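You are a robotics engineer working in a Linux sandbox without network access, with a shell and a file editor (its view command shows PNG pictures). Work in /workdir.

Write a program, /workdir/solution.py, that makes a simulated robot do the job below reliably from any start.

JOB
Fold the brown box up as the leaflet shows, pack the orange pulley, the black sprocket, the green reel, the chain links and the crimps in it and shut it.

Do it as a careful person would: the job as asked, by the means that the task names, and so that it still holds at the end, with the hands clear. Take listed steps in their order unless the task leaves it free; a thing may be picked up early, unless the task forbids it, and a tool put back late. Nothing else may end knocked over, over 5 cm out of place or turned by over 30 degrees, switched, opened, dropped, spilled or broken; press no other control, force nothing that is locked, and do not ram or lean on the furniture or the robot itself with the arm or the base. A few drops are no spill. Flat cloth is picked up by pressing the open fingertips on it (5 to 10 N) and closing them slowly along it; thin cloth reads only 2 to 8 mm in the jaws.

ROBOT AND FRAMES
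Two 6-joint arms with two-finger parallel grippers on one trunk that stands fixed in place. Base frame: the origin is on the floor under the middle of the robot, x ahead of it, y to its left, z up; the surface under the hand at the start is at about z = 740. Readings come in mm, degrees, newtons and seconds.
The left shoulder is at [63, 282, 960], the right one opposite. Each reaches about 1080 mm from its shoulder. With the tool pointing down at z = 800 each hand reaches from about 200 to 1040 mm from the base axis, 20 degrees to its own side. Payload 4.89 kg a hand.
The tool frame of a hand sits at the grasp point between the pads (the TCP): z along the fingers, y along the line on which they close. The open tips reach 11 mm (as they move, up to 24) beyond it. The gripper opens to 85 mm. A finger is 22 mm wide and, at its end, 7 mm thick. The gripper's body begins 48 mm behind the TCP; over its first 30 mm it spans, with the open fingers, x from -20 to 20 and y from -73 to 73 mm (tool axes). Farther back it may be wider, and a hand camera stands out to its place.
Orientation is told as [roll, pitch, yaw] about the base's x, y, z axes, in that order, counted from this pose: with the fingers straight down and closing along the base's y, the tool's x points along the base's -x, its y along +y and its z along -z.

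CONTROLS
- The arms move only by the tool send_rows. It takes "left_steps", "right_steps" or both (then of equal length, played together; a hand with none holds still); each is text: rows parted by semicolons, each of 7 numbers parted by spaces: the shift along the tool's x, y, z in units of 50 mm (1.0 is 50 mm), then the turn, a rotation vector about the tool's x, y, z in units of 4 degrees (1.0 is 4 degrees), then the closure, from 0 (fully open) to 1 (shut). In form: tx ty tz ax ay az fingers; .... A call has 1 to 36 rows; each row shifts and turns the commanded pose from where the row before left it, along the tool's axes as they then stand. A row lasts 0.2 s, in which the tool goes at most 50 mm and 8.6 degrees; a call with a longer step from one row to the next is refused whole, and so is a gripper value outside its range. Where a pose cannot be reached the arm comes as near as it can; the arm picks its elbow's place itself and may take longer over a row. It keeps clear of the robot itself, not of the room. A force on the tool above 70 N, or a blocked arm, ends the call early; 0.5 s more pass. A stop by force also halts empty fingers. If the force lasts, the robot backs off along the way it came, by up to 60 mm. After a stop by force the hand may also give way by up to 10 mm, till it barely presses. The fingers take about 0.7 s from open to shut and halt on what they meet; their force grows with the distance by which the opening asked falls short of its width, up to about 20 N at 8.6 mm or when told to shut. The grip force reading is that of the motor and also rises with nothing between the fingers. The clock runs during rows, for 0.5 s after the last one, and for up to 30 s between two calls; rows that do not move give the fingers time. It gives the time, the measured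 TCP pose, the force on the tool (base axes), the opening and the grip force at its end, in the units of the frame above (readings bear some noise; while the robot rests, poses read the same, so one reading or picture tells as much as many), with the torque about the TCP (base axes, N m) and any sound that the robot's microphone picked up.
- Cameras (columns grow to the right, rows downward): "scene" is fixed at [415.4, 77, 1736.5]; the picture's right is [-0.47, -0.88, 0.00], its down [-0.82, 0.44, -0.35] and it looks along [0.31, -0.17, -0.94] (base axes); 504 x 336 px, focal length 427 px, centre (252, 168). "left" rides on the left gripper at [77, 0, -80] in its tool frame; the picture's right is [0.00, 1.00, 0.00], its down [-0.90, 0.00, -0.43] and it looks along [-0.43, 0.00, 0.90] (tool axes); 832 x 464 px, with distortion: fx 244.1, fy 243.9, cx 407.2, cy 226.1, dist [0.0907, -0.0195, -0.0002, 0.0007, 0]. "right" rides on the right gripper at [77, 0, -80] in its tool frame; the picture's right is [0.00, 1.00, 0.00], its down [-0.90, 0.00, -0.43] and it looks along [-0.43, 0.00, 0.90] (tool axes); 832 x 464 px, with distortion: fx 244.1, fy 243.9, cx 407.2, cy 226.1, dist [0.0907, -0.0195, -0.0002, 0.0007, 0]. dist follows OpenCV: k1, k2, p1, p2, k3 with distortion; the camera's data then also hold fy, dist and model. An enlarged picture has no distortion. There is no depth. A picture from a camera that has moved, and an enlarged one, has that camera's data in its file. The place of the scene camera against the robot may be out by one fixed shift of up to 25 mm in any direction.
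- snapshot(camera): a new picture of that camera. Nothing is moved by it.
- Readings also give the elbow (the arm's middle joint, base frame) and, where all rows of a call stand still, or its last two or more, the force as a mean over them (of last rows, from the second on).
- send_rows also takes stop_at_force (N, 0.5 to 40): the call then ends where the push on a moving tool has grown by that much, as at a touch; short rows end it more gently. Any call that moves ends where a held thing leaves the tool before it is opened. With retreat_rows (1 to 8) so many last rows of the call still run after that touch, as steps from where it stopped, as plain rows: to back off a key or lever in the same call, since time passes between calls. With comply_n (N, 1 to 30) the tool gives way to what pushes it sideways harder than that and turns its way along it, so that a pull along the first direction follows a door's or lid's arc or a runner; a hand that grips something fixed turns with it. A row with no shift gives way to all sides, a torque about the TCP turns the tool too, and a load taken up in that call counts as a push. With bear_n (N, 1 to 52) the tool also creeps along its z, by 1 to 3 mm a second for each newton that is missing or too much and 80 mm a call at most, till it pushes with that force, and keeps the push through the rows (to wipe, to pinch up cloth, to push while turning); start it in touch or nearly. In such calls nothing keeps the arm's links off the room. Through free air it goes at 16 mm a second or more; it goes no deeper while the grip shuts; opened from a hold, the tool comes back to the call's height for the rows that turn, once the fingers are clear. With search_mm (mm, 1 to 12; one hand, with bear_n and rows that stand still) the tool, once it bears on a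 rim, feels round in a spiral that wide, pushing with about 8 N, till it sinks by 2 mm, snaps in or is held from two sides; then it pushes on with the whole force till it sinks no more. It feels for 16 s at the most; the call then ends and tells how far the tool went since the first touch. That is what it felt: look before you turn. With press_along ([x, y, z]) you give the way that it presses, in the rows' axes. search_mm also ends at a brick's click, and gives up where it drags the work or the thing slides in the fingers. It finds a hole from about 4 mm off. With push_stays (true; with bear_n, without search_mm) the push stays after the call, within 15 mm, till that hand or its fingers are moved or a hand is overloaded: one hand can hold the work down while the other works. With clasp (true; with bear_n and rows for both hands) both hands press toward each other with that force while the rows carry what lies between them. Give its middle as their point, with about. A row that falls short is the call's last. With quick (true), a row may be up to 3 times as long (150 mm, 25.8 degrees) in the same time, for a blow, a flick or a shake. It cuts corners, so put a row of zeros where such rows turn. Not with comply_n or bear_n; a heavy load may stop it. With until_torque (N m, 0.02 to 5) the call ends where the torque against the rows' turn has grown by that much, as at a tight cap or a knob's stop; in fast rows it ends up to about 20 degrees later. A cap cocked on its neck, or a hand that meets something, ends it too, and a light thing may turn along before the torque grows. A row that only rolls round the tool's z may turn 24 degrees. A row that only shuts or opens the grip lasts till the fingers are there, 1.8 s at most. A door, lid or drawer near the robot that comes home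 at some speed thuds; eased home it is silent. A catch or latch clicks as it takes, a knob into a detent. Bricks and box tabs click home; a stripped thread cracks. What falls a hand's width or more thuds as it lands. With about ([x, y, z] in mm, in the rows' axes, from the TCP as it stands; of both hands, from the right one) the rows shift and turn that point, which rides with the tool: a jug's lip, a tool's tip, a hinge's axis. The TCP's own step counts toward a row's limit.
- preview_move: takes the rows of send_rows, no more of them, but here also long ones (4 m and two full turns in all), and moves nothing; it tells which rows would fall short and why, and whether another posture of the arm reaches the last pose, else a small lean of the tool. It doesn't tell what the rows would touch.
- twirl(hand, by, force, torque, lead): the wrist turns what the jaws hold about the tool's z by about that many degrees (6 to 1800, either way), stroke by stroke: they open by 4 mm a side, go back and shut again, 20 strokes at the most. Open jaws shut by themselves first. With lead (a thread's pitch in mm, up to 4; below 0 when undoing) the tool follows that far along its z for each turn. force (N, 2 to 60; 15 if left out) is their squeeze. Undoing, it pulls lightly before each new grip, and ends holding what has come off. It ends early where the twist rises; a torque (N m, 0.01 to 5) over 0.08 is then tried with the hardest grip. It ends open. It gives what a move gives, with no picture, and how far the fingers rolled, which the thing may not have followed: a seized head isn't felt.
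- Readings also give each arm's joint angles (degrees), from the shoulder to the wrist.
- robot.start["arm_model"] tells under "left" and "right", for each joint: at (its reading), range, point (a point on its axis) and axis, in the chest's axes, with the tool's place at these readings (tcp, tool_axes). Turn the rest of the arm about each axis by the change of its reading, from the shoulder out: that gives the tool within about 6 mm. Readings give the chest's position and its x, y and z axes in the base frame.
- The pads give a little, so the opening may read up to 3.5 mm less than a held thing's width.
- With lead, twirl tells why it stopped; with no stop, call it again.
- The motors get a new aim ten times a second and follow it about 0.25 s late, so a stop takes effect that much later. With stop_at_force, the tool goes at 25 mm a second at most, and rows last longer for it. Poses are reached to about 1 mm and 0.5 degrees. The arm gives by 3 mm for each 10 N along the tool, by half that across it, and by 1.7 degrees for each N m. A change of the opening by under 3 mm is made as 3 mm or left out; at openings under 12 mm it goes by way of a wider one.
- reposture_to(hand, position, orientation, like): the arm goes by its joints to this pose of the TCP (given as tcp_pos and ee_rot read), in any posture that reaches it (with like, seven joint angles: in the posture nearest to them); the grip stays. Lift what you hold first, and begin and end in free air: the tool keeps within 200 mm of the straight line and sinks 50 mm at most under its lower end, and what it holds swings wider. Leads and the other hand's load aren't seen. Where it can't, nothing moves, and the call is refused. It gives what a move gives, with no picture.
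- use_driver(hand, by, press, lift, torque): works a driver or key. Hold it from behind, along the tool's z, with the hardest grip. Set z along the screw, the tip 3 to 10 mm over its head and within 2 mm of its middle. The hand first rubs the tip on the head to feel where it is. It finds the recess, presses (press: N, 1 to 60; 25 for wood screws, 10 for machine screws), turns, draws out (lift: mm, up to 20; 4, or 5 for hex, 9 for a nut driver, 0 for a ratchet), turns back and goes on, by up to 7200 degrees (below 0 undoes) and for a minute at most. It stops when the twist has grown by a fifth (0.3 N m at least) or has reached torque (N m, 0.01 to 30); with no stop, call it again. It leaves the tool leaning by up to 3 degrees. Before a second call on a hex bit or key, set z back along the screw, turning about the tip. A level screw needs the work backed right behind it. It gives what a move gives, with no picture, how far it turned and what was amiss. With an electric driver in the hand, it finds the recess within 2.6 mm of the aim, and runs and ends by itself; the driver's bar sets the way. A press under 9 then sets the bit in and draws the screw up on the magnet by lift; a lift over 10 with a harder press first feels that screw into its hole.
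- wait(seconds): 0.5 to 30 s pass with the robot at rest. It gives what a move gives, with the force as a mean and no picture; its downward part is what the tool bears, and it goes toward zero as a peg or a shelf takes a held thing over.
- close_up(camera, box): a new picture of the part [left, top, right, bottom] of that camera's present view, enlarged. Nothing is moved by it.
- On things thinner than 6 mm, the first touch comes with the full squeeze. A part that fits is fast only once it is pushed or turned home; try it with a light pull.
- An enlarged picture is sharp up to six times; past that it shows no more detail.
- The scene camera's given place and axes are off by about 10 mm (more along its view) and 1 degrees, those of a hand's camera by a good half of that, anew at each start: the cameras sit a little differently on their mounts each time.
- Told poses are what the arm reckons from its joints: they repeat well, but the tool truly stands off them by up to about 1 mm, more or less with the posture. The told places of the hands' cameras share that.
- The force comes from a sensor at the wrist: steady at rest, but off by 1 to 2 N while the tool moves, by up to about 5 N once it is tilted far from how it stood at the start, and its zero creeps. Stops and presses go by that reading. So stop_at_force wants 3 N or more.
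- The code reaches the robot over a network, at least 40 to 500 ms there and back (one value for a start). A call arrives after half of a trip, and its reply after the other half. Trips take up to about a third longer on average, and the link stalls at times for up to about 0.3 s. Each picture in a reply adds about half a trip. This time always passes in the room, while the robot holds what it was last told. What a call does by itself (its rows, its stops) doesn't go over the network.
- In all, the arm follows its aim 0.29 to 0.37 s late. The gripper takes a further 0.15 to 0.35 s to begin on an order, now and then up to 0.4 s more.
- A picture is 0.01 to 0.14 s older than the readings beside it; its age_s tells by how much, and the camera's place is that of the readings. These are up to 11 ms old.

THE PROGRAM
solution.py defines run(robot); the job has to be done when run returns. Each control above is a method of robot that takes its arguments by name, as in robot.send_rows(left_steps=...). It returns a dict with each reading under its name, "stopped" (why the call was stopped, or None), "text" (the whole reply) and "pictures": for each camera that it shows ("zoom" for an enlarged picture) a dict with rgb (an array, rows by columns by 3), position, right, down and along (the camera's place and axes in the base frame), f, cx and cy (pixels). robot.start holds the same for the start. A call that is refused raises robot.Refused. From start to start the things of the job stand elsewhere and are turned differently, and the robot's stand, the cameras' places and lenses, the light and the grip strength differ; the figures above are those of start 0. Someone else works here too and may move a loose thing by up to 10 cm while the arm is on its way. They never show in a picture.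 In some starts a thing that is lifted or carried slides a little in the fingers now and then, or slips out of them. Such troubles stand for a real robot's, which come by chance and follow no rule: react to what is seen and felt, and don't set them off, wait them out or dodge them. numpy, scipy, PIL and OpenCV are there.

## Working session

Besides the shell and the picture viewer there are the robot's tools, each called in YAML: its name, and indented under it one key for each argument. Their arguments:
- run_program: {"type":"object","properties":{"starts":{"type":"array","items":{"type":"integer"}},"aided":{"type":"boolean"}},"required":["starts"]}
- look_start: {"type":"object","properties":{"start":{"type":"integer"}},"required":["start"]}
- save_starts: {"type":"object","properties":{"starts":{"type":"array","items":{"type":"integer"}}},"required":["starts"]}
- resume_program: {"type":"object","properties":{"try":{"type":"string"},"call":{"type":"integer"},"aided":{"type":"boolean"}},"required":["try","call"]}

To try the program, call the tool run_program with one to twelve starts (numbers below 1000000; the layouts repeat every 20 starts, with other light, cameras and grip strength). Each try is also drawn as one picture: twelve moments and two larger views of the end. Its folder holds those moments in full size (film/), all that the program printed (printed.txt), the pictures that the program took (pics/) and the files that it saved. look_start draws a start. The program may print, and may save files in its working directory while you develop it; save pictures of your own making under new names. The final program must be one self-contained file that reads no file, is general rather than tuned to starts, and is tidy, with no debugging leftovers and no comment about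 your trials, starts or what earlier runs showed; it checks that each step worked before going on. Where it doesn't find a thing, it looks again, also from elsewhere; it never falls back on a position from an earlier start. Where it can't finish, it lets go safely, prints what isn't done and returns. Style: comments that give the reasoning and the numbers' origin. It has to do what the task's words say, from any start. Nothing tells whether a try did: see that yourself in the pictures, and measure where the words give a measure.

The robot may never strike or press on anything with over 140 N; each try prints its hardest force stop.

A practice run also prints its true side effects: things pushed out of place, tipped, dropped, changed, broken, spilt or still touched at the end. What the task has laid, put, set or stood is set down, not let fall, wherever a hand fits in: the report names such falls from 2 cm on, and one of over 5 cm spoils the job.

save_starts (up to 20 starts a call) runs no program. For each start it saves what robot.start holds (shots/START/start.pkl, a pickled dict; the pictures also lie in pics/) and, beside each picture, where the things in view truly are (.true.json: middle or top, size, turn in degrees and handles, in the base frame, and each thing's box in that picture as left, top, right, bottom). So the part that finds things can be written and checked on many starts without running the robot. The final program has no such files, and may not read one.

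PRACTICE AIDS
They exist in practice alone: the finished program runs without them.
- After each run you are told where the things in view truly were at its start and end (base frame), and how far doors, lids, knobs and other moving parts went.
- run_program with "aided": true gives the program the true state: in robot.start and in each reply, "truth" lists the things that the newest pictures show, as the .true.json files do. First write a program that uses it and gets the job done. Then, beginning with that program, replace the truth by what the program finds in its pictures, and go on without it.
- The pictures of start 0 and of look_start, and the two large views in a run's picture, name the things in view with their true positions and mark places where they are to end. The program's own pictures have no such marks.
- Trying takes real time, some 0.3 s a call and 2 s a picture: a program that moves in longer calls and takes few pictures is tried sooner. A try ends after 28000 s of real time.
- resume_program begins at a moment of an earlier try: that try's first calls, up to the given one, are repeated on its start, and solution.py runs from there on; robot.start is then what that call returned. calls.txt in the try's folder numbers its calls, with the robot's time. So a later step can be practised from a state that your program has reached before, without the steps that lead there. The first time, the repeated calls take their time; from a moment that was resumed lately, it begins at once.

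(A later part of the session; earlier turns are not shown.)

```bash
cd /workdir; cat src/c_vision.py
```

```text
# ---------------------------------------------------------------- seeing the box
# Card is told from the table by log(red / green), which shadows leave alone. Against the table's
# own value in the same picture, the floor reads about +0.18 and card +0.25 to +0.6.

class View:
    """A hand camera's picture without distortion, and where the camera stood."""

    def __init__(self, hand, picture, mount):
        self.hand = hand
        self.focal = np.array([picture['f'], picture.get('fy', picture['f'])])
        self.centre = np.array([picture['cx'], picture['cy']])
        matrix = np.diag([*self.focal, 1.0])
        matrix[:2, 2] = self.centre
        self.rgb = cv2.undistort(picture['rgb'].astype(np.float32), matrix,
                                 np.array(picture.get('dist', np.zeros(5)), float))
        self.told_position = np.array(picture['position'], float)
        self.told_axes = np.array([picture['right'], picture['down'], picture['along']], float)
        self.set_mount(mount)

        self.smooth = cv2.GaussianBlur(self.rgb, (0, 0), 0.9) + 4      # + 4: black has no hue
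        self.red = np.log(self.smooth[..., 0] / self.smooth[..., 1])
        self.yellow = np.log(self.smooth[..., 1] / self.smooth[..., 2])
        self.light = self.smooth.max(axis=2)
        greenish = (self.red < -0.04) & (self.yellow > 0.03) & (self.light > 50)
        self.table_red = np.median(self.red[greenish]) if greenish.sum() > 1000 else -0.15
        self.red -= self.table_red
        self.table = (abs(self.red) < 0.085) & (self.yellow > 0.0) & (self.light > 30)
        self.card = (self.red > 0.2) & (self.red < 0.7) & (self.yellow > 0.12) & (self.light > 40)

    def set_mount(self, mount):
        """Corrects the told place by the mount's error: a shift (mm) and a turn (degrees)."""
        self.position = self.told_position + mount[:3] @ self.told_axes
        self.axes = Rotation.from_rotvec(np.radians(mount[3:])).as_matrix() @ self.told_axes

    def project(self, points):
        local = (points - self.position) @ self.axes.T
        return local[..., :2] / np.maximum(local[..., 2:], 10.0) * self.focal + self.centre

    def on_plane(self, pixels, z):
        """Where the rays of these pixels meet the level plane at height z."""
        pixels = np.asarray(pixels, float)
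        rays = np.concatenate([(pixels - self.centre) / self.focal, np.ones(pixels.shape[:-1] + (1,))], -1)
        rays = rays @ self.axes
        return self.position + rays * (z - self.position[2]) / np.minimum(rays[..., 2:], -0.05)

    @staticmethod
    def lookup(image, pixels):
        """The image's nearest values; zero outside it."""
        column, row = np.moveaxis(np.round(pixels).astype(int), -1, 0)
        inside = (column >= 0) & (column < image.shape[1]) & (row >= 0) & (row < image.shape[0])
        return image[np.where(inside, row, 0), np.where(inside, column, 0)] * inside

    def paint(self, polygons):
        """A mask of the picture, set where any of these polygons (base frame) would show."""
        mask = np.zeros(self.red.shape, np.uint8)
        for polygon in polygons:
            corners = np.clip(self.project(polygon), -2e4, 2e4)
            cv2.fillPoly(mask, [np.round(corners * 16).astype(np.int32)], 1, shift=4)
        return mask


class Outline:
    """Points of the box that should lie on its outline in a view, and where that is seen to run."""

    def __init__(self, view, places):
        self.view = view
        covered = view.paint([face for name in PANELS for face in slab(name, places)])
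        names, points, normals = [], [], []
        for index, (name, panel) in enumerate(PANELS.items()):
            rotation, shift = places[name]
            middle = panel.edge @ rotation.T + shift
            pixel = view.project(middle)
            along = view.project(middle + panel.tangent @ rotation.T) - pixel
            across = along[:, ::-1] * [1, -1] / np.maximum(np.linalg.norm(along, axis=1, keepdims=True), 1e-6)
            thickness = view.project(middle + rotation[:, 2]) - pixel
            for normal in (across, -across):
                # Of the edge's two faces, the one that stands farther out draws the outline.
                point = panel.edge + np.outer(np.sign((thickness * normal).sum(1)), UP * CARD / 2)
                rim = view.project(point @ rotation.T + shift)
                free = view.lookup(view.light, rim) > 5
                for distance in (2.5, 4.5):
                    free &= view.lookup(covered, rim + distance * normal) == 0
                names.append(np.full(free.sum(), index))
                points.append(point[free])
                normals.append(normal[free])
        self.panel, self.point, self.normal = map(np.concatenate, (names, points, normals))
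        self.found = np.zeros(len(self.panel), bool)
        self.seen = np.zeros((len(self.panel), 2))

    def placed(self, places):
        rotations, shifts = (np.array(part)[self.panel] for part in zip(*places.values()))
        return np.einsum('nij,nj->ni', rotations, self.point) + shifts

    def match(self, places, reach):
        """Seeks across the outline, `reach` pixels each way, for the nearest card-to-table step."""
        if not len(self.panel):
            return
        view, rim = self.view, self.view.project(self.placed(places))
        steps = np.arange(-reach - 3, reach + 3.1, 0.5)
        pixels = (rim[:, None] + steps[:, None] * self.normal[:, None]).astype(np.float32)
        colour = cv2.remap(view.smooth, pixels[..., 0], pixels[..., 1], cv2.INTER_LINEAR,
                           borderMode=cv2.BORDER_REPLICATE)
        red = np.log(colour[..., 0] / colour[..., 1])
        # The step lies where the colour is an even mix of those 2.5 pixels to either side.
        count = len(steps) - 11
        inner, here, after, outer = (slice(k, k + count) for k in (0, 5, 6, 11))
        mix = colour[:, inner] + colour[:, outer]
        level = np.log(mix[..., 0] / mix[..., 1])
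        before, behind = red[:, here] - level, red[:, after] - level
        step = (view.lookup(view.card, pixels[:, inner]) & view.lookup(view.table, pixels[:, outer])
                & (before >= -0.004) & (behind < 0.004) & (before > behind))
        offset = steps[here] + 0.5 * before / np.maximum(before - behind, 1e-6)
        best = np.argmin(np.where(step, abs(offset), np.inf), axis=1)
        rows = np.arange(len(best))
        self.found = step[rows, best]
        self.seen = rim + np.where(self.found, offset[rows, best], 0)[:, None] * self.normal

    def errors(self, places):
        return ((self.view.project(self.placed(places)) - self.seen) * self.normal).sum(1)[self.found]

    def tally(self, places):
        """How many points agree with the picture, and how many have bare table on their card side."""
        inside = self.view.project(self.placed(places)) - 3.5 * self.normal
        return int((abs(self.errors(places)) < 1.5).sum()), int(self.view.lookup(self.view.table, inside).sum())


def search_box(view, frame, angles, shift, swing):
    """Tries all places within `shift` mm and `swing` degrees; gives the one that suits the view best."""
    places = folded(angles, frame)
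    outline = Outline(view, places)
    if len(outline.panel) < 20:
        return frame
    pick = slice(None, None, max(1, len(outline.panel) // 120))
    rim = outline.placed(places)[pick]
    outward = outline.normal[pick] @ view.axes[:2]
    outward -= np.outer(outward[:, 2], np.ones(3)) * (rim - view.position) / (rim - view.position)[:, 2:]
    outward /= np.linalg.norm(outward, axis=1, keepdims=True)
    evidence = view.card.astype(np.float32) - view.table
    best = frame.pose
    for step, shift, swing in ((10.0, shift, swing), (3.0, 12.0, 4.0)):
        probes = [frame.from_base(rim + side * step * outward) for side in (-1, 1)]
        grid = np.mgrid[-shift:shift + 1:step, -shift:shift + 1:step].reshape(2, -1).T + best[:2]
        offsets = np.c_[grid, np.zeros(len(grid))][:, None]
        scores = []
        for yaw in best[2] + np.arange(-swing, swing + 0.1, step / 3):
            inside, outside = (view.lookup(evidence, view.project(Frame(0, 0, yaw).to_base(p) + offsets))
                               for p in probes)
            score = (inside - outside).sum(1)
            scores.append((score.max(), *grid[score.argmax()], yaw))
        best = np.array(max(scores)[1:])
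    return Frame(*best)


class Fit:
    """Fits the box's outline to views: its place, its loose creases and, if asked, the camera mounts.

    `doubts` tells for each loose crease how far, in degrees, it may be off the given angle.
    """

    def __init__(self, views, frame, angles, doubts, mounts=None):
        hands = list(mounts or ())
        start = np.concatenate([frame.pose, [angles.get(name, 0.0) for name in doubts]]
                               + [mounts[hand] for hand in hands])
        # The mounts are off by about 5 mm and 0.5 degrees, as the task says.
        spread = np.concatenate([[30, 30, 10], list(doubts.values())] + [[5, 5, 5, 0.6, 0.6, 0.6]] * len(hands))

        def adopt(values):
            self.frame = Frame(*values[:3])
            self.angles = {**angles, **dict(zip(doubts, values[3:]))}
            self.mounts = dict(zip(hands, values[3 + len(doubts):].reshape(-1, 6)))
            for view in views:
                if view.hand in self.mounts:
                    view.set_mount(self.mounts[view.hand])
            return folded(self.angles, self.frame)

        def residuals(values, outlines, tolerance):
            places = adopt(values)
            errors = np.concatenate([outline.errors(places) for outline in outlines])
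            # Errors along one edge go together, so a point counts as good to only two pixels;
            # those beyond the tolerance count ever less.
            soft = np.sign(errors) * tolerance * np.sqrt(np.log1p((errors / tolerance) ** 2))
            return np.concatenate([soft / 2, (values - start) / spread])

        values = start
        for reach in (16, 8, 4, 3):
            places = adopt(values)
            outlines = [Outline(view, places) for view in views]
            for outline in outlines:
                outline.match(places, reach)
            result = least_squares(residuals, values, args=(outlines, reach / 4), x_scale=spread, max_nfev=12)
            values = result.x
        places = adopt(values)
        self.outlines = outlines
        self.tallies = [outline.tally(places) for outline in outlines]
        self.sigma = np.sqrt(np.diag(np.linalg.inv(result.jac.T @ result.jac)))
        self.doubts = dict(zip(doubts, self.sigma[3:]))

    def sound(self):
        """True if every view bears the fit out, and together they fix the box's place."""
        return (all(agree >= 30 and deny <= 0.1 * agree for agree, deny in self.tallies)
                and max(self.sigma[:2]) < 1.0 and self.sigma[2] < 0.5)


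class Board:
    """The board that the parts lie on."""

    HEIGHT = 10.0

    def __init__(self, corners):
        self.corners = corners
        self.near_y = corners[:, 1].min()


def map_table(views, frame):
    """From views of the flat blank: the x of the table's front edge, and the board."""
    cell = 2.0
    x, y = np.mgrid[300:1100:cell, -600:500:cell]

    def votes(z, evidence):
        points = np.stack([x, y, np.full_like(x, z)], -1)
        total = np.zeros(x.shape)
        for view in views:
            ahead = (points - view.position) @ view.axes[2] > 50
            total += view.lookup(evidence(view), view.project(points)) * ahead
        return total

    # The table begins where, coming from the robot, most of the floor is behind and green ahead.
    green = votes(TABLE_Z, lambda view: view.table * 2.0 - (view.light > 50))
    blank = np.zeros(x.shape, np.uint8)
    for name in PANELS:
        corners = (slab(name, folded({}, frame))[0][:, :2] - (x[0, 0], y[0, 0])) / cell
        cv2.fillPoly(blank, [np.round(corners[:, ::-1]).astype(np.int32)], 1)
    blank = cv2.dilate(blank, np.ones((7, 7))) > 0
    near = (abs(y - frame.pose[1] - 50) < 350) & (x < frame.pose[0]) & ~blank
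    edge = x[np.argmin(np.cumsum((np.sign(green) * near).sum(1))), 0] + cell / 2

    wood = votes(TABLE_Z + Board.HEIGHT, lambda view: view.card * 1.0 - view.table) > 0
    wood &= ~blank & (x > edge + 20) & (y > frame.pose[1])
    wood = cv2.morphologyEx(wood.astype(np.uint8), cv2.MORPH_OPEN, np.ones((3, 3)))
    for contour in cv2.findContours(wood, cv2.RETR_EXTERNAL, cv2.CHAIN_APPROX_SIMPLE)[0]:
        box = cv2.minAreaRect(contour)
        if np.allclose(np.sort(box[1]) * cell, (150, 250), atol=30):        # the board's size
            return edge, Board(cv2.boxPoints(box)[:, ::-1] * cell + (x[0, 0], y[0, 0]))
    return edge, None
```

```bash
cd /workdir; cat src/d_hands.py
```

```text
# ---------------------------------------------------------------- moving the hands

class Pose:
    """Where the middle of the finger tips is to be, the tool's axes and the opening.

    What is left out stays as it was.
    """

    def __init__(self, tip=None, axes=None, width=None):
        self.tip = None if tip is None else np.array(tip, float)
        self.axes, self.width = axes, width

    def after(self, other):
        return Pose(*(old if new is None else new for new, old in zip(vars(self).values(), vars(other).values())))


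class Hands:
    """Both arms. Poses and forces are given in `frame`, which follows the box."""

    def __init__(self, robot):
        self.robot = robot
        self.reading = robot.start
        self.frame = TABLE
        self.aim = {hand: self.tcp(hand) for hand in (LEFT, RIGHT)}
        self.width = {hand: min(85.0, self.opening(hand)) for hand in (LEFT, RIGHT)}
        self.zero = {hand: np.zeros(3) for hand in (LEFT, RIGHT)}
        self.bearing = set()
        self.clicks = 0

    def call(self, control, **arguments):
        self.reading = getattr(self.robot, control)(**arguments)
        for heard in re.findall(r'heard:(.*)', self.reading['text']):
            self.clicks += heard.count('click')
        return self.reading

    def wait(self, seconds):
        self.call('wait', seconds=seconds)

    def tcp(self, hand):
        angles = self.reading[hand + '_ee_rot']
        return (np.array(self.reading[hand + '_tcp_pos'], float),
                Rotation.from_euler('xyz', angles, degrees=True).as_matrix() @ FINGERS_DOWN)

    def opening(self, hand):
        return float(self.reading[hand + '_width'])

    def as_pose(self, tcp, width):
        position, axes = tcp
        return Pose(self.frame.from_base(position + axes[:, 2] * tip_reach(width)), self.frame.axes.T @ axes, width)

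    def pose(self, hand):
        return self.as_pose(self.tcp(hand), self.opening(hand))

    def aimed(self, hand):
        return self.as_pose(self.aim[hand], self.width[hand])

    def force(self, hand):
        """The push on the tool, counted from where it last stood free."""
        return (np.array(self.reading[hand + '_wrist_force'], float) - self.zero[hand]) @ self.frame.axes

    def steps(self, hand, path, step, swing):
        """The path cut into rows, as TCP poses with their openings."""
        rows, here = [], self.aimed(hand)
        for goal in path:
            goal = goal.after(here)
            twist = Rotation.from_matrix(here.axes.T @ goal.axes).as_rotvec()
            count = max(1.0, np.linalg.norm(goal.tip - here.tip) / step, np.degrees(np.linalg.norm(twist)) / swing)
            count = int(np.ceil(count - 1e-6))
            for part in np.arange(1, count + 1) / count:
                axes = self.frame.axes @ here.axes @ Rotation.from_rotvec(twist * part).as_matrix()
                width = here.width + (goal.width - here.width) * part
                tip = self.frame.to_base(here.tip + (goal.tip - here.tip) * part)
                rows.append((tip - axes[:, 2] * tip_reach(width), axes, width))
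            here = goal
        return rows

    def move(self, hand, *path, step=35.0, swing=8.0, carrying=False, **options):
        """Moves through the poses, at most `step` mm and `swing` degrees a row.

        Gives True if the move ended at a touch that was asked for, or at the loss of what is carried.
        """
        rows = self.steps(hand, path, step, swing)
        while rows:
            text = []
            for position, axes, width in rows[:36]:
                last_position, last_axes = self.aim[hand]
                twist = np.degrees(Rotation.from_matrix(last_axes.T @ axes).as_rotvec())
                numbers = [*(position - last_position) @ last_axes / 50, *twist / 4, np.clip(1 - width / 85, 0, 1)]
                text.append(' '.join('%.5f' % number for number in numbers))
                self.aim[hand], self.width[hand] = (position, axes), width
            stopped = self.call('send_rows', **{hand + '_steps': ';'.join(text)}, **options)['stopped']
            if not stopped:
                rows = rows[36:]
                continue
            row = re.search(r'row (\d+)', stopped)
            done = min(int(row.group(1)), len(text)) if row else len(text)
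            self.aim[hand], self.width[hand] = self.tcp(hand), rows[done - 1][2]
            if 'left the tool' in stopped and not carrying:
                # Card that slides between the fingers is taken for a thing let slip.
                rows = rows[max(1, min(done, len(rows)) - 1):]
            elif 'left the tool' in stopped or 'stop_at_force' in options:
                return True
            else:
                raise Stuck('the %s hand was stopped (%s)' % (hand, stopped))
        return False

    def go(self, hand, *path, **options):
        """Moves through free air and comes to rest; takes the aim and the force's zero from there."""
        stopped = self.move(hand, *path, Pose(), Pose(), **options)
        self.aim[hand] = self.tcp(hand)
        self.zero[hand] = np.array(self.reading[hand + '_wrist_force'], float)
        return stopped

    def shift(self, hand, offset, width=None, **options):
        self.go(hand, Pose(self.aimed(hand).tip + offset, width=width), **options)

    def bear(self, hand, force):
        """Presses straight down from just above a surface, and keeps pressing while the other hand works."""
        down = self.aim[hand][1].T @ -UP
        self.bearing.add(hand)
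        for _ in range(3):
            self.move(hand, *[Pose()] * 14, bear_n=force, push_stays=True, press_along=[float(d) for d in down])
            self.aim[hand] = self.tcp(hand)
            if self.force(hand)[2] > 0.7 * force:
                return
        raise Stuck('the %s hand found nothing to press on' % hand)

    def let_up(self, hand, height=15.0):
        """Ends a press. The arm gives by up to 27 mm under it, which has to be taken back first."""
        self.aim[hand] = self.tcp(hand)
        self.shift(hand, UP * (height + 25), step=10)
        self.bearing.discard(hand)
```

```bash
cd /workdir; cat src/e_job.py
```

```text
# ---------------------------------------------------------------- the job

class Edge:
    """A flap that lies flat, as the shut fingers meet it.

    The fingers close along the flap, so that the back of one finger faces its edge. A place is
    given by that finger's outer corner: how far out from the crease, and how high.
    """

    def __init__(self, crease, azimuth, length, spin):
        self.crease = np.array([*crease, 0.0])
        self.outward = heading(azimuth)
        self.length = length
        self.axes = tool(spin)

    def at(self, out, z):
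        return Pose(self.crease + self.outward * (out + FINGER_THICKNESS) + UP * z, self.axes, 0)


class Job:
    def __init__(self, robot):
        self.robot = robot
        self.hands = Hands(robot)
        self.mounts = {LEFT: np.zeros(6), RIGHT: np.zeros(6)}
        self.angles = {}            # creases as last seen or expected
        self.doubts = {}            # how far, in degrees, the loose ones may be off
        self.viewpoint = None
        self.table_edge = self.board = None

    # ------------------------------------------------------------ looking

    def view(self, hand):
        return View(hand, self.robot.snapshot(camera=hand)['pictures'][hand], self.mounts[hand])

    def expect(self, name, angle, doubt=None):
        self.angles[name] = angle
        self.doubts.pop(name, None)
        if doubt:
            self.doubts[name] = doubt

    def locate(self, hand, shift=120, swing=40):
        """Finds the box in a new picture, near its last place or else farther off."""
        view, frame = self.view(hand), self.hands.frame
        fit = Fit([view], frame, self.angles, self.doubts)
        if not fit.sound():
            fit = Fit([view], search_box(view, frame, self.angles, shift, swing), self.angles, self.doubts)
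        if fit.sound():
            self.hands.frame, self.angles = fit.frame, fit.angles
        return fit

    def look(self, hand, *path):
        """Goes to the last of these poses and finds the box from there, or else from nearby."""
        self.hands.go(hand, *path)
        away = np.array([0, -40 if hand == RIGHT else 40, 0])
        for offset in (None, UP * 60, away - [50, 0, 0], [50, 0, 0] - away):
            if offset is not None:
                self.hands.shift(hand, offset)
            fit = self.locate(hand)
            if fit.sound():
                return fit
        raise Stuck('the box cannot be made out')

    def find_blank(self):
        """Looks over the table from high up till the flat blank shows."""
        hands = self.hands
        hands.frame = TABLE
        hands.go(LEFT, Pose((560, 260, 290), tool(), 85))
        for x, y in ((640, -230), (540, -230), (720, -330), (640, -80)):
            hands.go(RIGHT, Pose((x, y, 290), tool(), 85))
            view = self.view(RIGHT)
            fit = Fit([view], search_box(view, Frame(x + 60, y + 60, 0), {}, 220, 45), {}, {})
            if fit.sound():
                hands.frame = fit.frame
                return view
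        raise Stuck('the flat box cannot be found')

    def survey(self):
        """Finds the blank, the table's edge and the board, and measures how the cameras are mounted.

        The blank serves as the target: only the true mounts make its outline agree between
        views with the hand spun and leant in different ways.
        """
        hands = self.hands
        stations = {
            RIGHT: [Pose((-10, -68, 210), tool()), Pose((0, -140, 190), tool(80)),
                    Pose((-30, -100, 120), tool(0, 25, 180)), Pose((0, -40, 190), tool(-80))],
            LEFT: [Pose((-70, 90, 210), tool(0, 15, 135)), Pose((-50, 90, 190), tool(-70, 15, 135)),
                   Pose((-50, 110, 120), tool(0, 25, 170)), Pose((-50, 60, 190), tool(60, 30, 100))]}
        for _ in range(3):
            views = [self.find_blank()]
            for hand, poses in stations.items():
                for pose in poses:
                    hands.go(hand, pose)
                    views.append(self.view(hand))
                self.park(hand)
            fit = Fit(views, hands.frame, {}, {}, self.mounts)
            if fit.sound():         # it is not if the blank was moved meanwhile
                self.mounts, hands.frame = fit.mounts, fit.frame
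                self.table_edge, self.board = map_table(views, fit.frame)
                if self.board:
                    return
        raise Stuck('the views of the table do not agree')

    def park(self, hand):
        side = 1 if hand == LEFT else -1
        self.hands.go(hand, Pose((-120, 260 * side, 220), tool()))

    # ------------------------------------------------------------ holding and shifting the box

    def slide_to(self, goal, grip_v):
        """Slides the box over the table under the right hand's open finger tips."""
        hands = self.hands
        for _ in range(5):
            self.look(RIGHT, Pose((-10, grip_v, 200), tool(), 85))
            error = hands.frame.pose - goal.pose
            if np.hypot(*error[:2]) < 5 and abs(error[2]) < 2:
                return
            hands.go(RIGHT, Pose((0, grip_v, 70)))
            if hands.move(RIGHT, Pose((0, grip_v, 6)), step=10, stop_at_force=6):
                hands.let_up(RIGHT, 40)
                continue
            # 10 N is enough for the tips to hold the card against the table's friction. The
            # first ten rows stand still while that builds up.
            here = hands.aimed(RIGHT)
            hands.move(RIGHT, *[Pose()] * 10,
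                       Pose(hands.frame.from_base(goal.to_base(here.tip)), hands.frame.axes.T @ goal.axes @ here.axes),
                       step=10, swing=2, bear_n=10)
            hands.frame = goal
            hands.let_up(RIGHT, 40)
        raise Stuck('the box does not slide to the working place')

    def hold_down(self, hand, v, axes, viewpoint):
        """Pins the box to the table with one hand's shut fingers; the other hand then finds it anew.

        Lifting a flap by its edge pushes the box along with up to 20 N, so this takes 48 N.
        """
        hands, other = self.hands, RIGHT if hand == LEFT else LEFT
        z = CARD + corner_drop(axes)
        for _ in range(3):
            hands.go(hand, Pose((0, v, z + 70), axes, 0))
            self.look(other, viewpoint)
            hands.go(hand, Pose((0, v, z + 70), axes))
            if not hands.move(hand, Pose((0, v, z + 2)), step=10, stop_at_force=6):
                hands.bear(hand, 48)
                self.look(other, viewpoint)
                if np.hypot(*(hands.pose(hand).tip[:2] - (0, v))) < 10:
                    return
            hands.let_up(hand, 50)
        raise Stuck('the box cannot be held down')

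    # ------------------------------------------------------------ folding a flap that lies flat

    def feel_table(self, hand, edge):
        """Sets the finger down outside the edge; gives the height at which it stands.

        Beyond the table's edge it meets nothing and ends a little under the card, which suits.
        """
        out = edge.length + 9
        self.hands.go(hand, edge.at(out, 25), edge.at(out, 6), step=25)
        self.hands.move(hand, edge.at(out, -3), step=2, stop_at_force=4)
        return self.hands.pose(hand).tip[2]

    def lift_edge(self, hand, edge, overlap):
        """Presses the finger against the edge and takes it up by friction, through 48 degrees.

        `overlap` is how far the finger is sent into the edge; the arm gives by 1 mm for each
        2 N. If the edge slips off, it has mostly risen a little and is easier to catch.
        """
        hands, length = self.hands, edge.length
        ground = self.feel_table(hand, edge)
        for _ in range(4):
            hands.move(hand, edge.at(length - overlap, ground), step=3)
            # The finger rises a little less than the edge, so that the edge ends up on its back.
            hands.move(hand, *[edge.at(length * cosd(a) - overlap * min(1, 1.5 - a / 60),
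                                       ground + length * sind(a) * (1 - 0.15 * (a / 48) ** 3))
                               for a in np.arange(2.4, 48.1, 2.4)], step=5)
            if hands.force(hand) @ edge.outward > 2.5:
                return ground
            hands.go(hand, edge.at(length + 9, hands.aimed(hand).tip[2]), edge.at(length + 9, ground + 1), step=10)
            hands.move(hand, edge.at(length + 9, ground))
            overlap += 1.5
        raise Stuck('a flap cannot be lifted off the table')

    def crease(self, edge, angle):
        """Folds a flap well past upright with the right hand: card springs back by two fifths."""
        hands, length = self.hands, edge.length
        radius = length - 10
        self.lift_edge(RIGHT, edge, 9 if edge.outward[0] < -0.5 else 10)
        path = [edge.at(length * cosd(a) + CARD / 2 * sind(a), min(radius, length * sind(a) - 10))
                for a in (60, 70, 80)]
        path += [edge.at(radius * cosd(a) + CARD / 2 * sind(a), radius * sind(a) + CARD / 2 * (1 - cosd(a)))
                 for a in [*range(90, angle - 4, 10), angle]]
        hands.move(RIGHT, *path, step=7)
        hands.wait(8)               # the longer it is held, the less it springs back
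        pressed = hands.force(RIGHT)[2] > 1.5
        hands.go(RIGHT, edge.at(-12, radius), edge.at(-4, length + 12), edge.at(0, length + 40), step=10)
        return pressed

    def fold_up(self, name, edge, angle, viewpoint):
        for _ in range(2):
            self.hands.go(RIGHT, edge.at(edge.length + 9, 90))
            pressed = self.crease(edge, angle)
            if pressed:
                self.expect(name, 0.6 * angle - 7, 10)
            self.look(RIGHT, viewpoint)
            if pressed:
                return
        raise Stuck('the %s does not fold' % name)

    # ------------------------------------------------------------ the leaflet's steps

    def place_blank(self):
        """Squares the blank up where both hands reach all round it.

        The near flaps then overhang the table by 25 to 37 mm, so a finger gets under their edges,
        and there are 35 mm for a finger between the blank and the board.
        """
        self.slide_to(Frame(self.table_edge + 100, self.board.near_y - 220, 0), -35)

    def fold_sides(self):
        """Leaflet 2: the left hand holds the base, the right one folds the sides up."""
        self.hands.go(RIGHT, BACK_VIEW)
        self.hands.go(LEFT, Pose((0, 80, 120), tool(0, 37, 90), 0))
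        self.hold_down(LEFT, 22, tool(0, 37, 90), BACK_VIEW)
        for name, s in SIDES.items():
            self.fold_up(name + ' side', Edge((s * SIDE_U, -20), 90 - 90 * s, SIDE_HEIGHT, 90), 150, BACK_VIEW)

    def fold_ear(self, hand, s, end, axes, squeeze):
        """Folds an ear of the side at sign s; `end` is +1 for the front and -1 for the back.

        The shut fingers sweep it in by 75 degrees, 30 mm from its crease. One finger then carries
        on while the other goes round outside the side, and ear and side are pinched together to
        an opening of `squeeze`: a push alone would only fold the side open again.
        """
        hands, radius = self.hands, 30

        def at(u, v, width=0, z=18):
            """u: the inner finger's pad; v: the fingers' edge toward the box's middle."""
            return Pose((s * (u + width / 2), end * (v + FINGER_WIDTH / 2), z), axes, width)

        hands.go(hand, at(128, EAR_V + radius, z=85), at(128, EAR_V + radius), step=25)
        hands.move(hand, *[at(SIDE_U + 9 - radius * sind(a), EAR_V + radius * cosd(a) + CARD / 2 * sind(a))
                           for a in range(-15, 76, 15)], step=7)
        pushed = hands.force(hand)[1] * end > 2
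        u, v = SIDE_U - radius, EAR_V + CARD / 2 + radius * cosd(75)
        path = [at(u, v, 8), at(u, v, 116 - u)]
        for a in range(90, 151, 15):
            u = SIDE_U - radius * sind(a) + CARD / 2 * cosd(a)
            path.append(at(u, EAR_V + radius * cosd(a) + CARD / 2 * sind(a), 116 - u - max(0, a - 105) / 3))
        hands.move(hand, *path, step=7)
        v = EAR_V - radius - 8
        hands.move(hand, *[at(SIDE_U - 1 - squeeze / 2, v, squeeze)] * 4, step=4)
        hands.go(hand, at(70, v, 42), at(70, v, 42, z=85), step=12)
        return pushed

    def fold_ears(self, hand, end, axes, squeeze, viewpoint):
        for name, s in reversed(SIDES.items()):
            ear = name + (' front ear' if end > 0 else ' back ear')
            if not self.fold_ear(hand, s, end, axes, squeeze):
                raise Stuck('the %s does not fold' % ear)
            self.expect(ear, 92, 8)
            self.look(hand, viewpoint)

    def fold_back_ears(self):
        """Leaflet 3. These are pinched tight, so that they stay in and the back wall can stand."""
        self.fold_ears(RIGHT, -1, tool(90), 7, BACK_VIEW)

    def fold_front_ears(self):
        """Leaflet 3, with the hands' parts swapped. These must stay square to end up in the roll."""
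        hands = self.hands
        hands.let_up(LEFT, 12)
        hands.go(LEFT, Pose((0, 90, 100)), Pose((0, 170, 130), tool(0, 20, 90)), FRONT_VIEW)
        hands.go(RIGHT, Pose((0, -130, 150), tool()), Pose((0, -90, 120), tool(0, 37, 270), 0))
        self.hold_down(RIGHT, -30, tool(0, 37, 270), FRONT_VIEW)
        self.fold_ears(LEFT, 1, tool(-90, 20, 90), 16, FRONT_VIEW)

    def raise_front_wall(self):
        """Leaflet 4: brings the front wall upright, with the inner wall level over the ears."""
        hands = self.hands
        hands.go(LEFT, Pose((0, 200, 100), tool(), 0))
        inner = Edge((0, RIDGE_V + 3), 90, INNER_END - RIDGE_V - 3, 0)
        both = Edge((0, WALL_V), 90, INNER_END - WALL_V, 0)
        # A push on the edge bends the outermost crease first. That leaves the edge 14 mm up.
        ground = self.lift_edge(LEFT, inner, 9)
        hands.go(LEFT, both.at(both.length + 9, 30), both.at(both.length + 9, ground + 1), step=10)
        length = both.length - 7
        hands.move(LEFT, both.at(length, ground + 1), step=3)
        hands.move(LEFT, *[both.at((length - a / 12) * cosd(a + 5), ground + 1 + (length - a / 5) * sind(a))
                           for a in np.arange(1.5, 60.1, 1.5)], step=5)
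        hands.move(LEFT, both.at(15, 70), both.at(-5, 65), both.at(-20, 58), both.at(-32, 54), step=6)
        if hands.force(LEFT)[2] < 2.5:
            raise Stuck('the front wall does not rise')

    def roll_front_wall(self):
        """Leaflet 5: rolls the inner wall down over the ears till its two tabs click into the base."""
        hands = self.hands

        def straddle(inner, outer, z):
            return Pose((0, (inner + outer) / 2, z), width=outer - inner)

        # One finger keeps the inner wall down while the other opens to the outside of the front
        # wall. Sinking and shutting then folds the one against the other.
        v = hands.pose(LEFT).tip[1]
        hands.move(LEFT, *[straddle(v, v + width, 57) for width in (8, 16, 24, 32, 40)], step=6)
        hands.move(LEFT, *[straddle(*place) for place in (
            (54, 88, 48), (54, 86, 38), (55, 85, 28), (60, 84, 22), (66, 84, 20), (71, 84, 20), (74, 83, 20))], step=4)
        # The left hand leans aside and keeps its hold, and the right one comes to press on the ridge.
        v = WALL_V - 3.2
        hands.move(LEFT, Pose((0, v, 20), width=17), Pose((-30, v, 18), tool(0, 25, 180)), Pose((-30, v, 14), width=12),
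                   step=5, swing=3)
        hands.let_up(RIGHT, 12)
        hands.go(RIGHT, Pose((10, -60, 90)), Pose((90, -40, 110), tool(90, 10, 0)), Pose((55, v - 1, 90)),
                 Pose((55, v - 1, 64)))
        hands.move(RIGHT, Pose((55, v - 1, 45)), step=2, stop_at_force=4)
        # The tabs bear on the base and drop in as the pinch sweeps them over their slots.
        clicks = hands.clicks
        for force in (30, 30, 40, 48):
            hands.bear(RIGHT, force)
            for width in (0, 14):
                if hands.clicks < clicks + 2:
                    hands.move(LEFT, *[Pose(width=width)] * 5)
            if hands.clicks >= clicks + 2:
                break
        else:
            raise Stuck('the tabs of the front wall do not click home')
        hands.move(LEFT, *[Pose(width=30)] * 3)
        hands.let_up(RIGHT, 40)
        for name, angle in (('front wall', 89.5), ('ridge', 82), ('inner wall', 97)):
            self.expect(name, angle)
        for name in SIDES:
            self.expect(name + ' side', 89)
            self.expect(name + ' front ear', 90)
        hands.go(RIGHT, Pose((55, -60, 140)), Pose((-10, -200, 200), tool()))
        hands.go(LEFT, Pose((-30, v, 110)), step=15)
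        self.park(LEFT)

    def fold_lid_flaps(self):
        """Leaflet 6. The box first slides toward the board, so that the left hand reaches the lid."""
        hands = self.hands
        self.slide_to(Frame(self.table_edge + 105, self.board.near_y - 150, 0), -205)
        hands.go(RIGHT, LID_VIEW)
        hands.go(LEFT, Pose((0, -60, 130), tool(0, 42, 90), 0))
        self.hold_down(LEFT, -200, tool(0, 42, 90), LID_VIEW)
        for name, s in SIDES.items():
            self.fold_up(name + ' wing', Edge((s * WING_U, -235), 90 - 90 * s, WING_HEIGHT, 90), 155, LID_VIEW)
        # The flap has to stay at 96 degrees or more to pass inside the front wall: it is pressed flat.
        self.fold_up('flap', Edge((0, FLAP_V), 270, FLAP_HEIGHT, 0), 178, LID_VIEW)

    @staticmethod
    def behind_lid(wall, lid, gap=0.0):
        """The shut right hand on the lid's outside, 27 mm from its end, with the creases at these angles.

        Until the lid is as steep as the fingers, its end rides on their back instead.
        """
        def direction(angle):
            return np.array([0, -cosd(angle), sind(angle)])

        axes = tool(0, 30, 270)
        end = (np.array([0, -WALL_V, CARD / 2]) + (-LID_V - WALL_V) * direction(wall)
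               + (LID_V - FLAP_V) * direction(wall + lid))
        slope = max(60, wall + lid)
        out = direction(slope - 90)
        across, along = abs(axes[:, 1] @ out), axes[:, 2] @ out
        finger = max(FINGER_THICKNESS * across, KNUCKLE * across + 6 * along)
        return Pose(end - 27 * direction(slope) + out * (CARD / 2 + gap + finger), axes, 0)

    def raise_back_wall(self):
        """Leaflet 7: the left hand holds the base, the right one stands the back wall and lid up."""
        hands = self.hands
        hands.let_up(LEFT, 30)
        hands.go(LEFT, Pose((0, -150, 130)), Pose((0, 30, 130), tool(-90, 30, 90)))
        self.hold_down(LEFT, 5, tool(-90, 30, 90), LID_VIEW)
        hinge = np.array([0, -WALL_V, CARD / 2])

        def on_wing(angle, width, back=0.0):
            swung = turn([-1, 0, 0], angle)
            axes = swung @ tool(90, 30, 270)
            return Pose(hinge + swung @ ([-WING_U, -215, 15] - hinge) - axes[:, 2] * back, axes, width)

        # No finger gets under the lid as it lies. Swung up to 60 degrees by a wing, it stays at 23.
        hands.go(RIGHT, on_wing(0, 30, 80), on_wing(0, 30), step=20)
        hands.move(RIGHT, *[on_wing(0, 0)] * 3)
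        hands.move(RIGHT, *[on_wing(a, 0) for a in range(3, 61, 3)], step=10)
        hands.wait(3)
        hands.move(RIGHT, *[on_wing(a, 0) for a in range(57, 26, -3)], step=20)
        hands.go(RIGHT, *[on_wing(27, 30)] * 2, on_wing(27, 30, 70), step=20)
        self.expect('back wall', 23, 10)
        self.look(RIGHT, Pose((0, -300, 230), tool(90), 0))
        start = self.behind_lid(self.angles['back wall'], 0, 20)
        hands.go(RIGHT, Pose(start.tip + [0, -25, 100], start.axes), Pose(start.tip + [0, -15, 0]), start, step=25)
        hands.move(RIGHT, *[self.behind_lid(*a) for a in ((25, 0), (35, 5), (50, 10), (65, 15), (75, 20), (85, 24))],
                   step=8)
        hands.wait(4)
        hands.go(RIGHT, *[self.behind_lid(*a) for a in ((65, 15), (50, 5), (35, 0))], self.behind_lid(35, 0, 25), step=15)
        self.expect('back wall', 43, 10)
        self.expect('lid', 4, 6)
        hands.let_up(LEFT, 70)
        self.look(LEFT, FRONT_VIEW)

    def shut_lid(self):
        """Leaflet 8."""
        hands = self.hands
        axes = tool(0, 45, 90)
        self.look(LEFT, FRONT_VIEW)
        start = self.behind_lid(self.angles['back wall'], self.angles['lid'], 25)
        hands.go(RIGHT, Pose(start.tip + [0, -25, 100], start.axes, 0), start, step=25)
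        hands.go(LEFT, Pose((0, 74, RIDGE_Z + 40), axes, 0), Pose((0, 74, RIDGE_Z + 12)))
        hands.move(LEFT, Pose((0, 74, RIDGE_Z)), step=2, stop_at_force=4)
        hands.bear(LEFT, 25)
        hands.move(RIGHT, *[self.behind_lid(*a) for a in ((40, 0), (50, 5), (65, 10), (80, 15), (88, 28), (90, 40), (90, 52))], step=8)
        hands.let_up(LEFT, -3)
        hands.go(LEFT, Pose((0, 150, 100)))
        hands.move(RIGHT, *[self.behind_lid(90, a) for a in range(56, 97, 4)], step=4, stop_at_force=12)
        hands.wait(2)
        hands.shift(RIGHT, UP * 100, step=15)
        self.expect('back wall', 90, 5)
        self.expect('lid', 90, 10)
        self.park(RIGHT)
        self.look(LEFT, FRONT_VIEW)

    def steps(self):
        return [self.survey, self.place_blank, self.fold_sides, self.fold_back_ears, self.fold_front_ears,
                self.raise_front_wall, self.roll_front_wall, self.fold_lid_flaps, self.raise_back_wall, self.shut_lid]


BACK_VIEW = Pose((0, -120, 160), tool(90), 0)
LID_VIEW = Pose((0, -290, 150), tool(90), 0)
FRONT_VIEW = Pose((0, 130, 150), tool(-90, 15, 90), 0)
```

```bash
cd /workdir; cat dev/vt.py dev/fake.py dev/last.sh dev/mk.sh dev/mont.py; ls start0/pics shots | head -60
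```

```text
import pickle,sys,time,glob
for f in sorted(glob.glob('/workdir/src/[a-c]*.py')): exec(open(f).read())
np.set_printoptions(precision=2,suppress=True,linewidth=200)
TN={'front wall':'front wall','wall top':'ridge','inner wall':'inner wall','back wall':'back wall','lid':'lid','lid flap':'flap'}
for a,b in (('left','far'),('right','near')):
    for c,d in (('side','side'),('front ear','front ear'),('back ear','back ear'),('lid wing','wing')): TN[a+' '+c]=b+' '+d
def true_pose(truths):
    T={t['name']:t for t in truths}; ang={TN[k[10:]]:t['now'] for k,t in T.items() if 'now' in t}
    M={'':(0,0),' left side':(89,0),' right side':(-89,0),' back wall':(0,-81.5),' front wall':(0,81.5)}
    if abs(ang.get('back wall',9))<1: M[' lid']=(0,-130.3)
    if abs(ang.get('back wall',9))<1 and abs(ang.get('lid',9))<1: M.update({' lid flap':(0,-283)})
    A=[];B=[]
    for k,m in M.items():
        t=T.get('brown box'+k)
        if t: A.append(m); B.append(t.get('pivot',t['centre'])[:2])
    if len(A)<2: return None,ang
    A=np.array(A,float);B=np.array(B); a=A-A.mean(0); c=B-B.mean(0)
    yaw=np.degrees(np.arctan2((a[:,0]*c[:,1]-a[:,1]*c[:,0]).sum(),(a*c).sum()))
    o=B.mean(0)-turn(UP,yaw)[:2,:2]@A.mean(0); return np.r_[o,yaw],ang
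def draw(fit,k,scale=1):
    o=fit.outlines[k]; v=o.view; pl=folded(fit.angles,fit.frame)
    im=cv2.resize(np.clip(v.rgb,0,255).astype(np.uint8),None,fx=scale,fy=scale,interpolation=cv2.INTER_CUBIC)
    S=lambda p:np.round(((p+0.5)*scale-0.5)*16).astype(np.int32)
    for n in PANELS: cv2.polylines(im,[S(np.clip(v.project(np.mean(slab(n,pl),0)),-1e4,1e4))],True,(0,0,255),1,cv2.LINE_AA,4)
    e=np.zeros(len(o.found)); e[o.found]=o.errors(pl)
    for p,f,x in zip(v.project(o.placed(pl)),o.found,e): cv2.circle(im,tuple(map(int,S(p))),24,(255,0,255) if not f else (255,255,0) if abs(x)<1.5 else (255,0,0),-1,cv2.LINE_AA,4)
    return im[...,::-1]
import sys,pickle,numpy as np,importlib.util,json
sys.path.insert(0,'/workdir/dev')
from kin import *
R0=np.diag([-1.,1.,-1.])
class Fake:
    class Refused(Exception): pass
    def __init__(s,n,box=None):
        s.start=pickle.load(open(f'/workdir/shots/{n}/start.pkl','rb')); s.t=0; s.n=0
        s.q={h:np.array(s.start[h+'_joint angles'])[J] for h in ARM}
        s.p={h:np.array(s.start[h+'_tcp_pos']) for h in ARM}
        s.R={h:Rot.from_euler('xyz',s.start[h+'_ee_rot'],degrees=True).as_matrix()@R0 for h in ARM}
        s.w={h:85. for h in ARM}
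        T={t['name']:t for c in('scene','left','right') for t in json.load(open(f'/workdir/shots/{n}/pics/000_{c}.true.json'))['things']}
        s.T=T; s.dx=T['orange pulley']['centre'][0]-665; s.dy=T['orange pulley']['centre'][1]-170
        s.box=box or (T['brown box']['centre'][0],T['brown box']['centre'][1],(T['brown box']['yaw']%360)-180)
        s.start['truth']=s.truth(); s.verbose=True
    def truth(s):
        x,y,a=s.box; c,n=np.cos(np.radians(a)),np.sin(np.radians(a))
        return [dict(name='brown box'+k,centre=[x+c*u-n*v,y+n*u+c*v,741],yaw=a,tilt=0) for k,(u,v) in {'':(0,0),' left side':(89,0),' right side':(-89,0),' back wall':(0,-81.5),' front wall':(0,81.5)}.items()]+[s.T[k] for k in('orange pulley','black sprocket','green reel','chain links','crimps')]
    def reply(s):
        r={'stopped':None,'text':'','time':s.t,'pictures':{},'truth':s.truth()}
        for h in ARM:
            r[h+'_tcp_pos']=list(s.p[h]); r[h+'_ee_rot']=list(Rot.from_matrix(s.R[h]@R0).as_euler('xyz',degrees=True)); r[h+'_width']=s.w[h]
            r[h+'_wrist_force']=[0,0,0]; r[h+'_grasp_force']=0; r[h+'_joint angles']=list(np.insert(s.q[h],2,0)); r[h+'_ft_torque']=[0,0,0]
        return r
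    def snapshot(s,camera): return s.reply()
    def wait(s,seconds): s.t+=seconds; return s.reply()
    def send_rows(s,**kw):
        rows={h:np.array([[float(v) for v in r.split()] for r in kw[h+'_steps'].split(';')]) for h in ARM if h+'_steps' in kw}
        n=len(next(iter(rows.values()))); s.n+=1; worst={}
        assert n<=36
        for i in range(n):
            for h,r in rows.items():
                r=r[i]; assert np.linalg.norm(r[:3])<=1.0001 and np.linalg.norm(r[3:6])*4<=8.6,r
                s.p[h]=s.p[h]+s.R[h]@r[:3]*50; s.R[h]=s.R[h]@Rot.from_rotvec(np.radians(r[3:6]*4)).as_matrix(); s.w[h]=85*(1-r[6])
                q0=s.q[h]; s.q[h],e=ARM[h].ik(s.p[h],s.R[h],s.q[h])
                C=cloud(s.p[h],s.R[h],s.w[h]); caps=ARM[h].capsules(s.q[h])
                S=np.vstack([np.c_[np.linspace(a,b,6),np.full(6,r_)] for a,b,r_ in caps[1:]]+[np.c_[C,np.zeros(len(C))]])
                lx=895+s.dx; nrm=np.array([-0.906,0,0.423]); d=(S[:,:3]-[lx,0,740])@nrm-S[:,3]
                d=np.maximum(d,np.maximum(S[:,2]-S[:,3]-1030,np.abs(S[:,1]+170-s.dy)-260-S[:,3]))
                body=S[(np.linalg.norm(S[:,:3]-s.p[h],axis=1)>s.w[h]/2+40)&(S[:,0]>525+s.dx-S[:,3])]
                v={'ik':-e,'elbow':s.q[h][2],'lim':np.min(np.minimum(s.q[h]-ARM[h].rng[:,0],ARM[h].rng[:,1]-s.q[h])),'wrist':min(abs(s.q[h][4]),180-abs(s.q[h][4])),'leaflet':d.min(),'wall':min(1050+s.dx-(S[:,0]+S[:,3]).max(),570+s.dy-(S[:,1]+S[:,3]).max()),'table':(body[:,2]-body[:,3]).min()-740 if len(body) else 99}
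                for k,x in v.items(): worst[h[0]+'.'+k]=min(worst.get(h[0]+'.'+k,1e9),x)
            if i%2==0 or i==n-1:
                hh,aa=clearance(*[(s.q[h],s.p[h],s.R[h],s.w[h]) for h in('left','right')])
                worst['x.hh']=min(worst.get('x.hh',1e9),hh); worst['x.aa']=min(worst.get('x.aa',1e9),aa)
            s.t+=0.2
        lim={'ik':-0.5,'elbow':20,'lim':8,'wrist':15,'leaflet':20,'wall':20,'table':12,'hh':15,'aa':20}
        bad={k:round(float(x),1) for k,x in worst.items() if x<lim[k[2:]]}
        if bad:
            import traceback
            print('  !! call',s.n,bad,[f'{f.name}:{f.lineno}' for f in traceback.extract_stack() if 'solution' in f.filename][:-1])
        return s.reply()
if __name__=='__main__':
    sp=importlib.util.spec_from_file_location('solution',sys.argv[1]); m=importlib.util.module_from_spec(sp); sp.loader.exec_module(m)
    f=Fake(int(sys.argv[2]),tuple(map(float,sys.argv[3:6])) or None); m.run(f); print('calls',f.n,'t',f.t)
#!/bin/sh
cd /workdir; d=$(ls -d runs/* | tail -1); echo $d; cut -c1-${1:-230} $d/printed.txt | grep -v '^ *$'
#!/bin/sh
cd /workdir; cat dev/base.py dev/model.py dev/prim.py dev/exp.py > solution.py
import sys,cv2,numpy as np
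out=sys.argv[1]; cols=int(sys.argv[2]); W=int(sys.argv[3]); ims=[]
for f in sys.argv[4:]:
    im=cv2.imread(f); im=cv2.resize(im,(W,int(W*im.shape[0]/im.shape[1])),interpolation=cv2.INTER_AREA if W<im.shape[1] else cv2.INTER_CUBIC)
    cv2.putText(im,f.split('/')[-1][:-4],(4,14),0,0.5,(0,255,255),1); ims.append(im)
H=max(i.shape[0] for i in ims); ims=[np.pad(i,((0,H-i.shape[0]),(0,0),(0,0))) for i in ims]
while len(ims)%cols: ims.append(ims[0]*0)
cv2.imwrite(out,np.vstack([np.hstack(ims[i:i+cols]) for i in range(0,len(ims),cols)]))
shots:
0
1
10
11
12
13
14
15
16
17
18
19
2
3
4
5
6
7
8
9

start0/pics:
000_left.json
000_left.png
000_right.json
000_right.png
000_scene.json
000_scene.png
```

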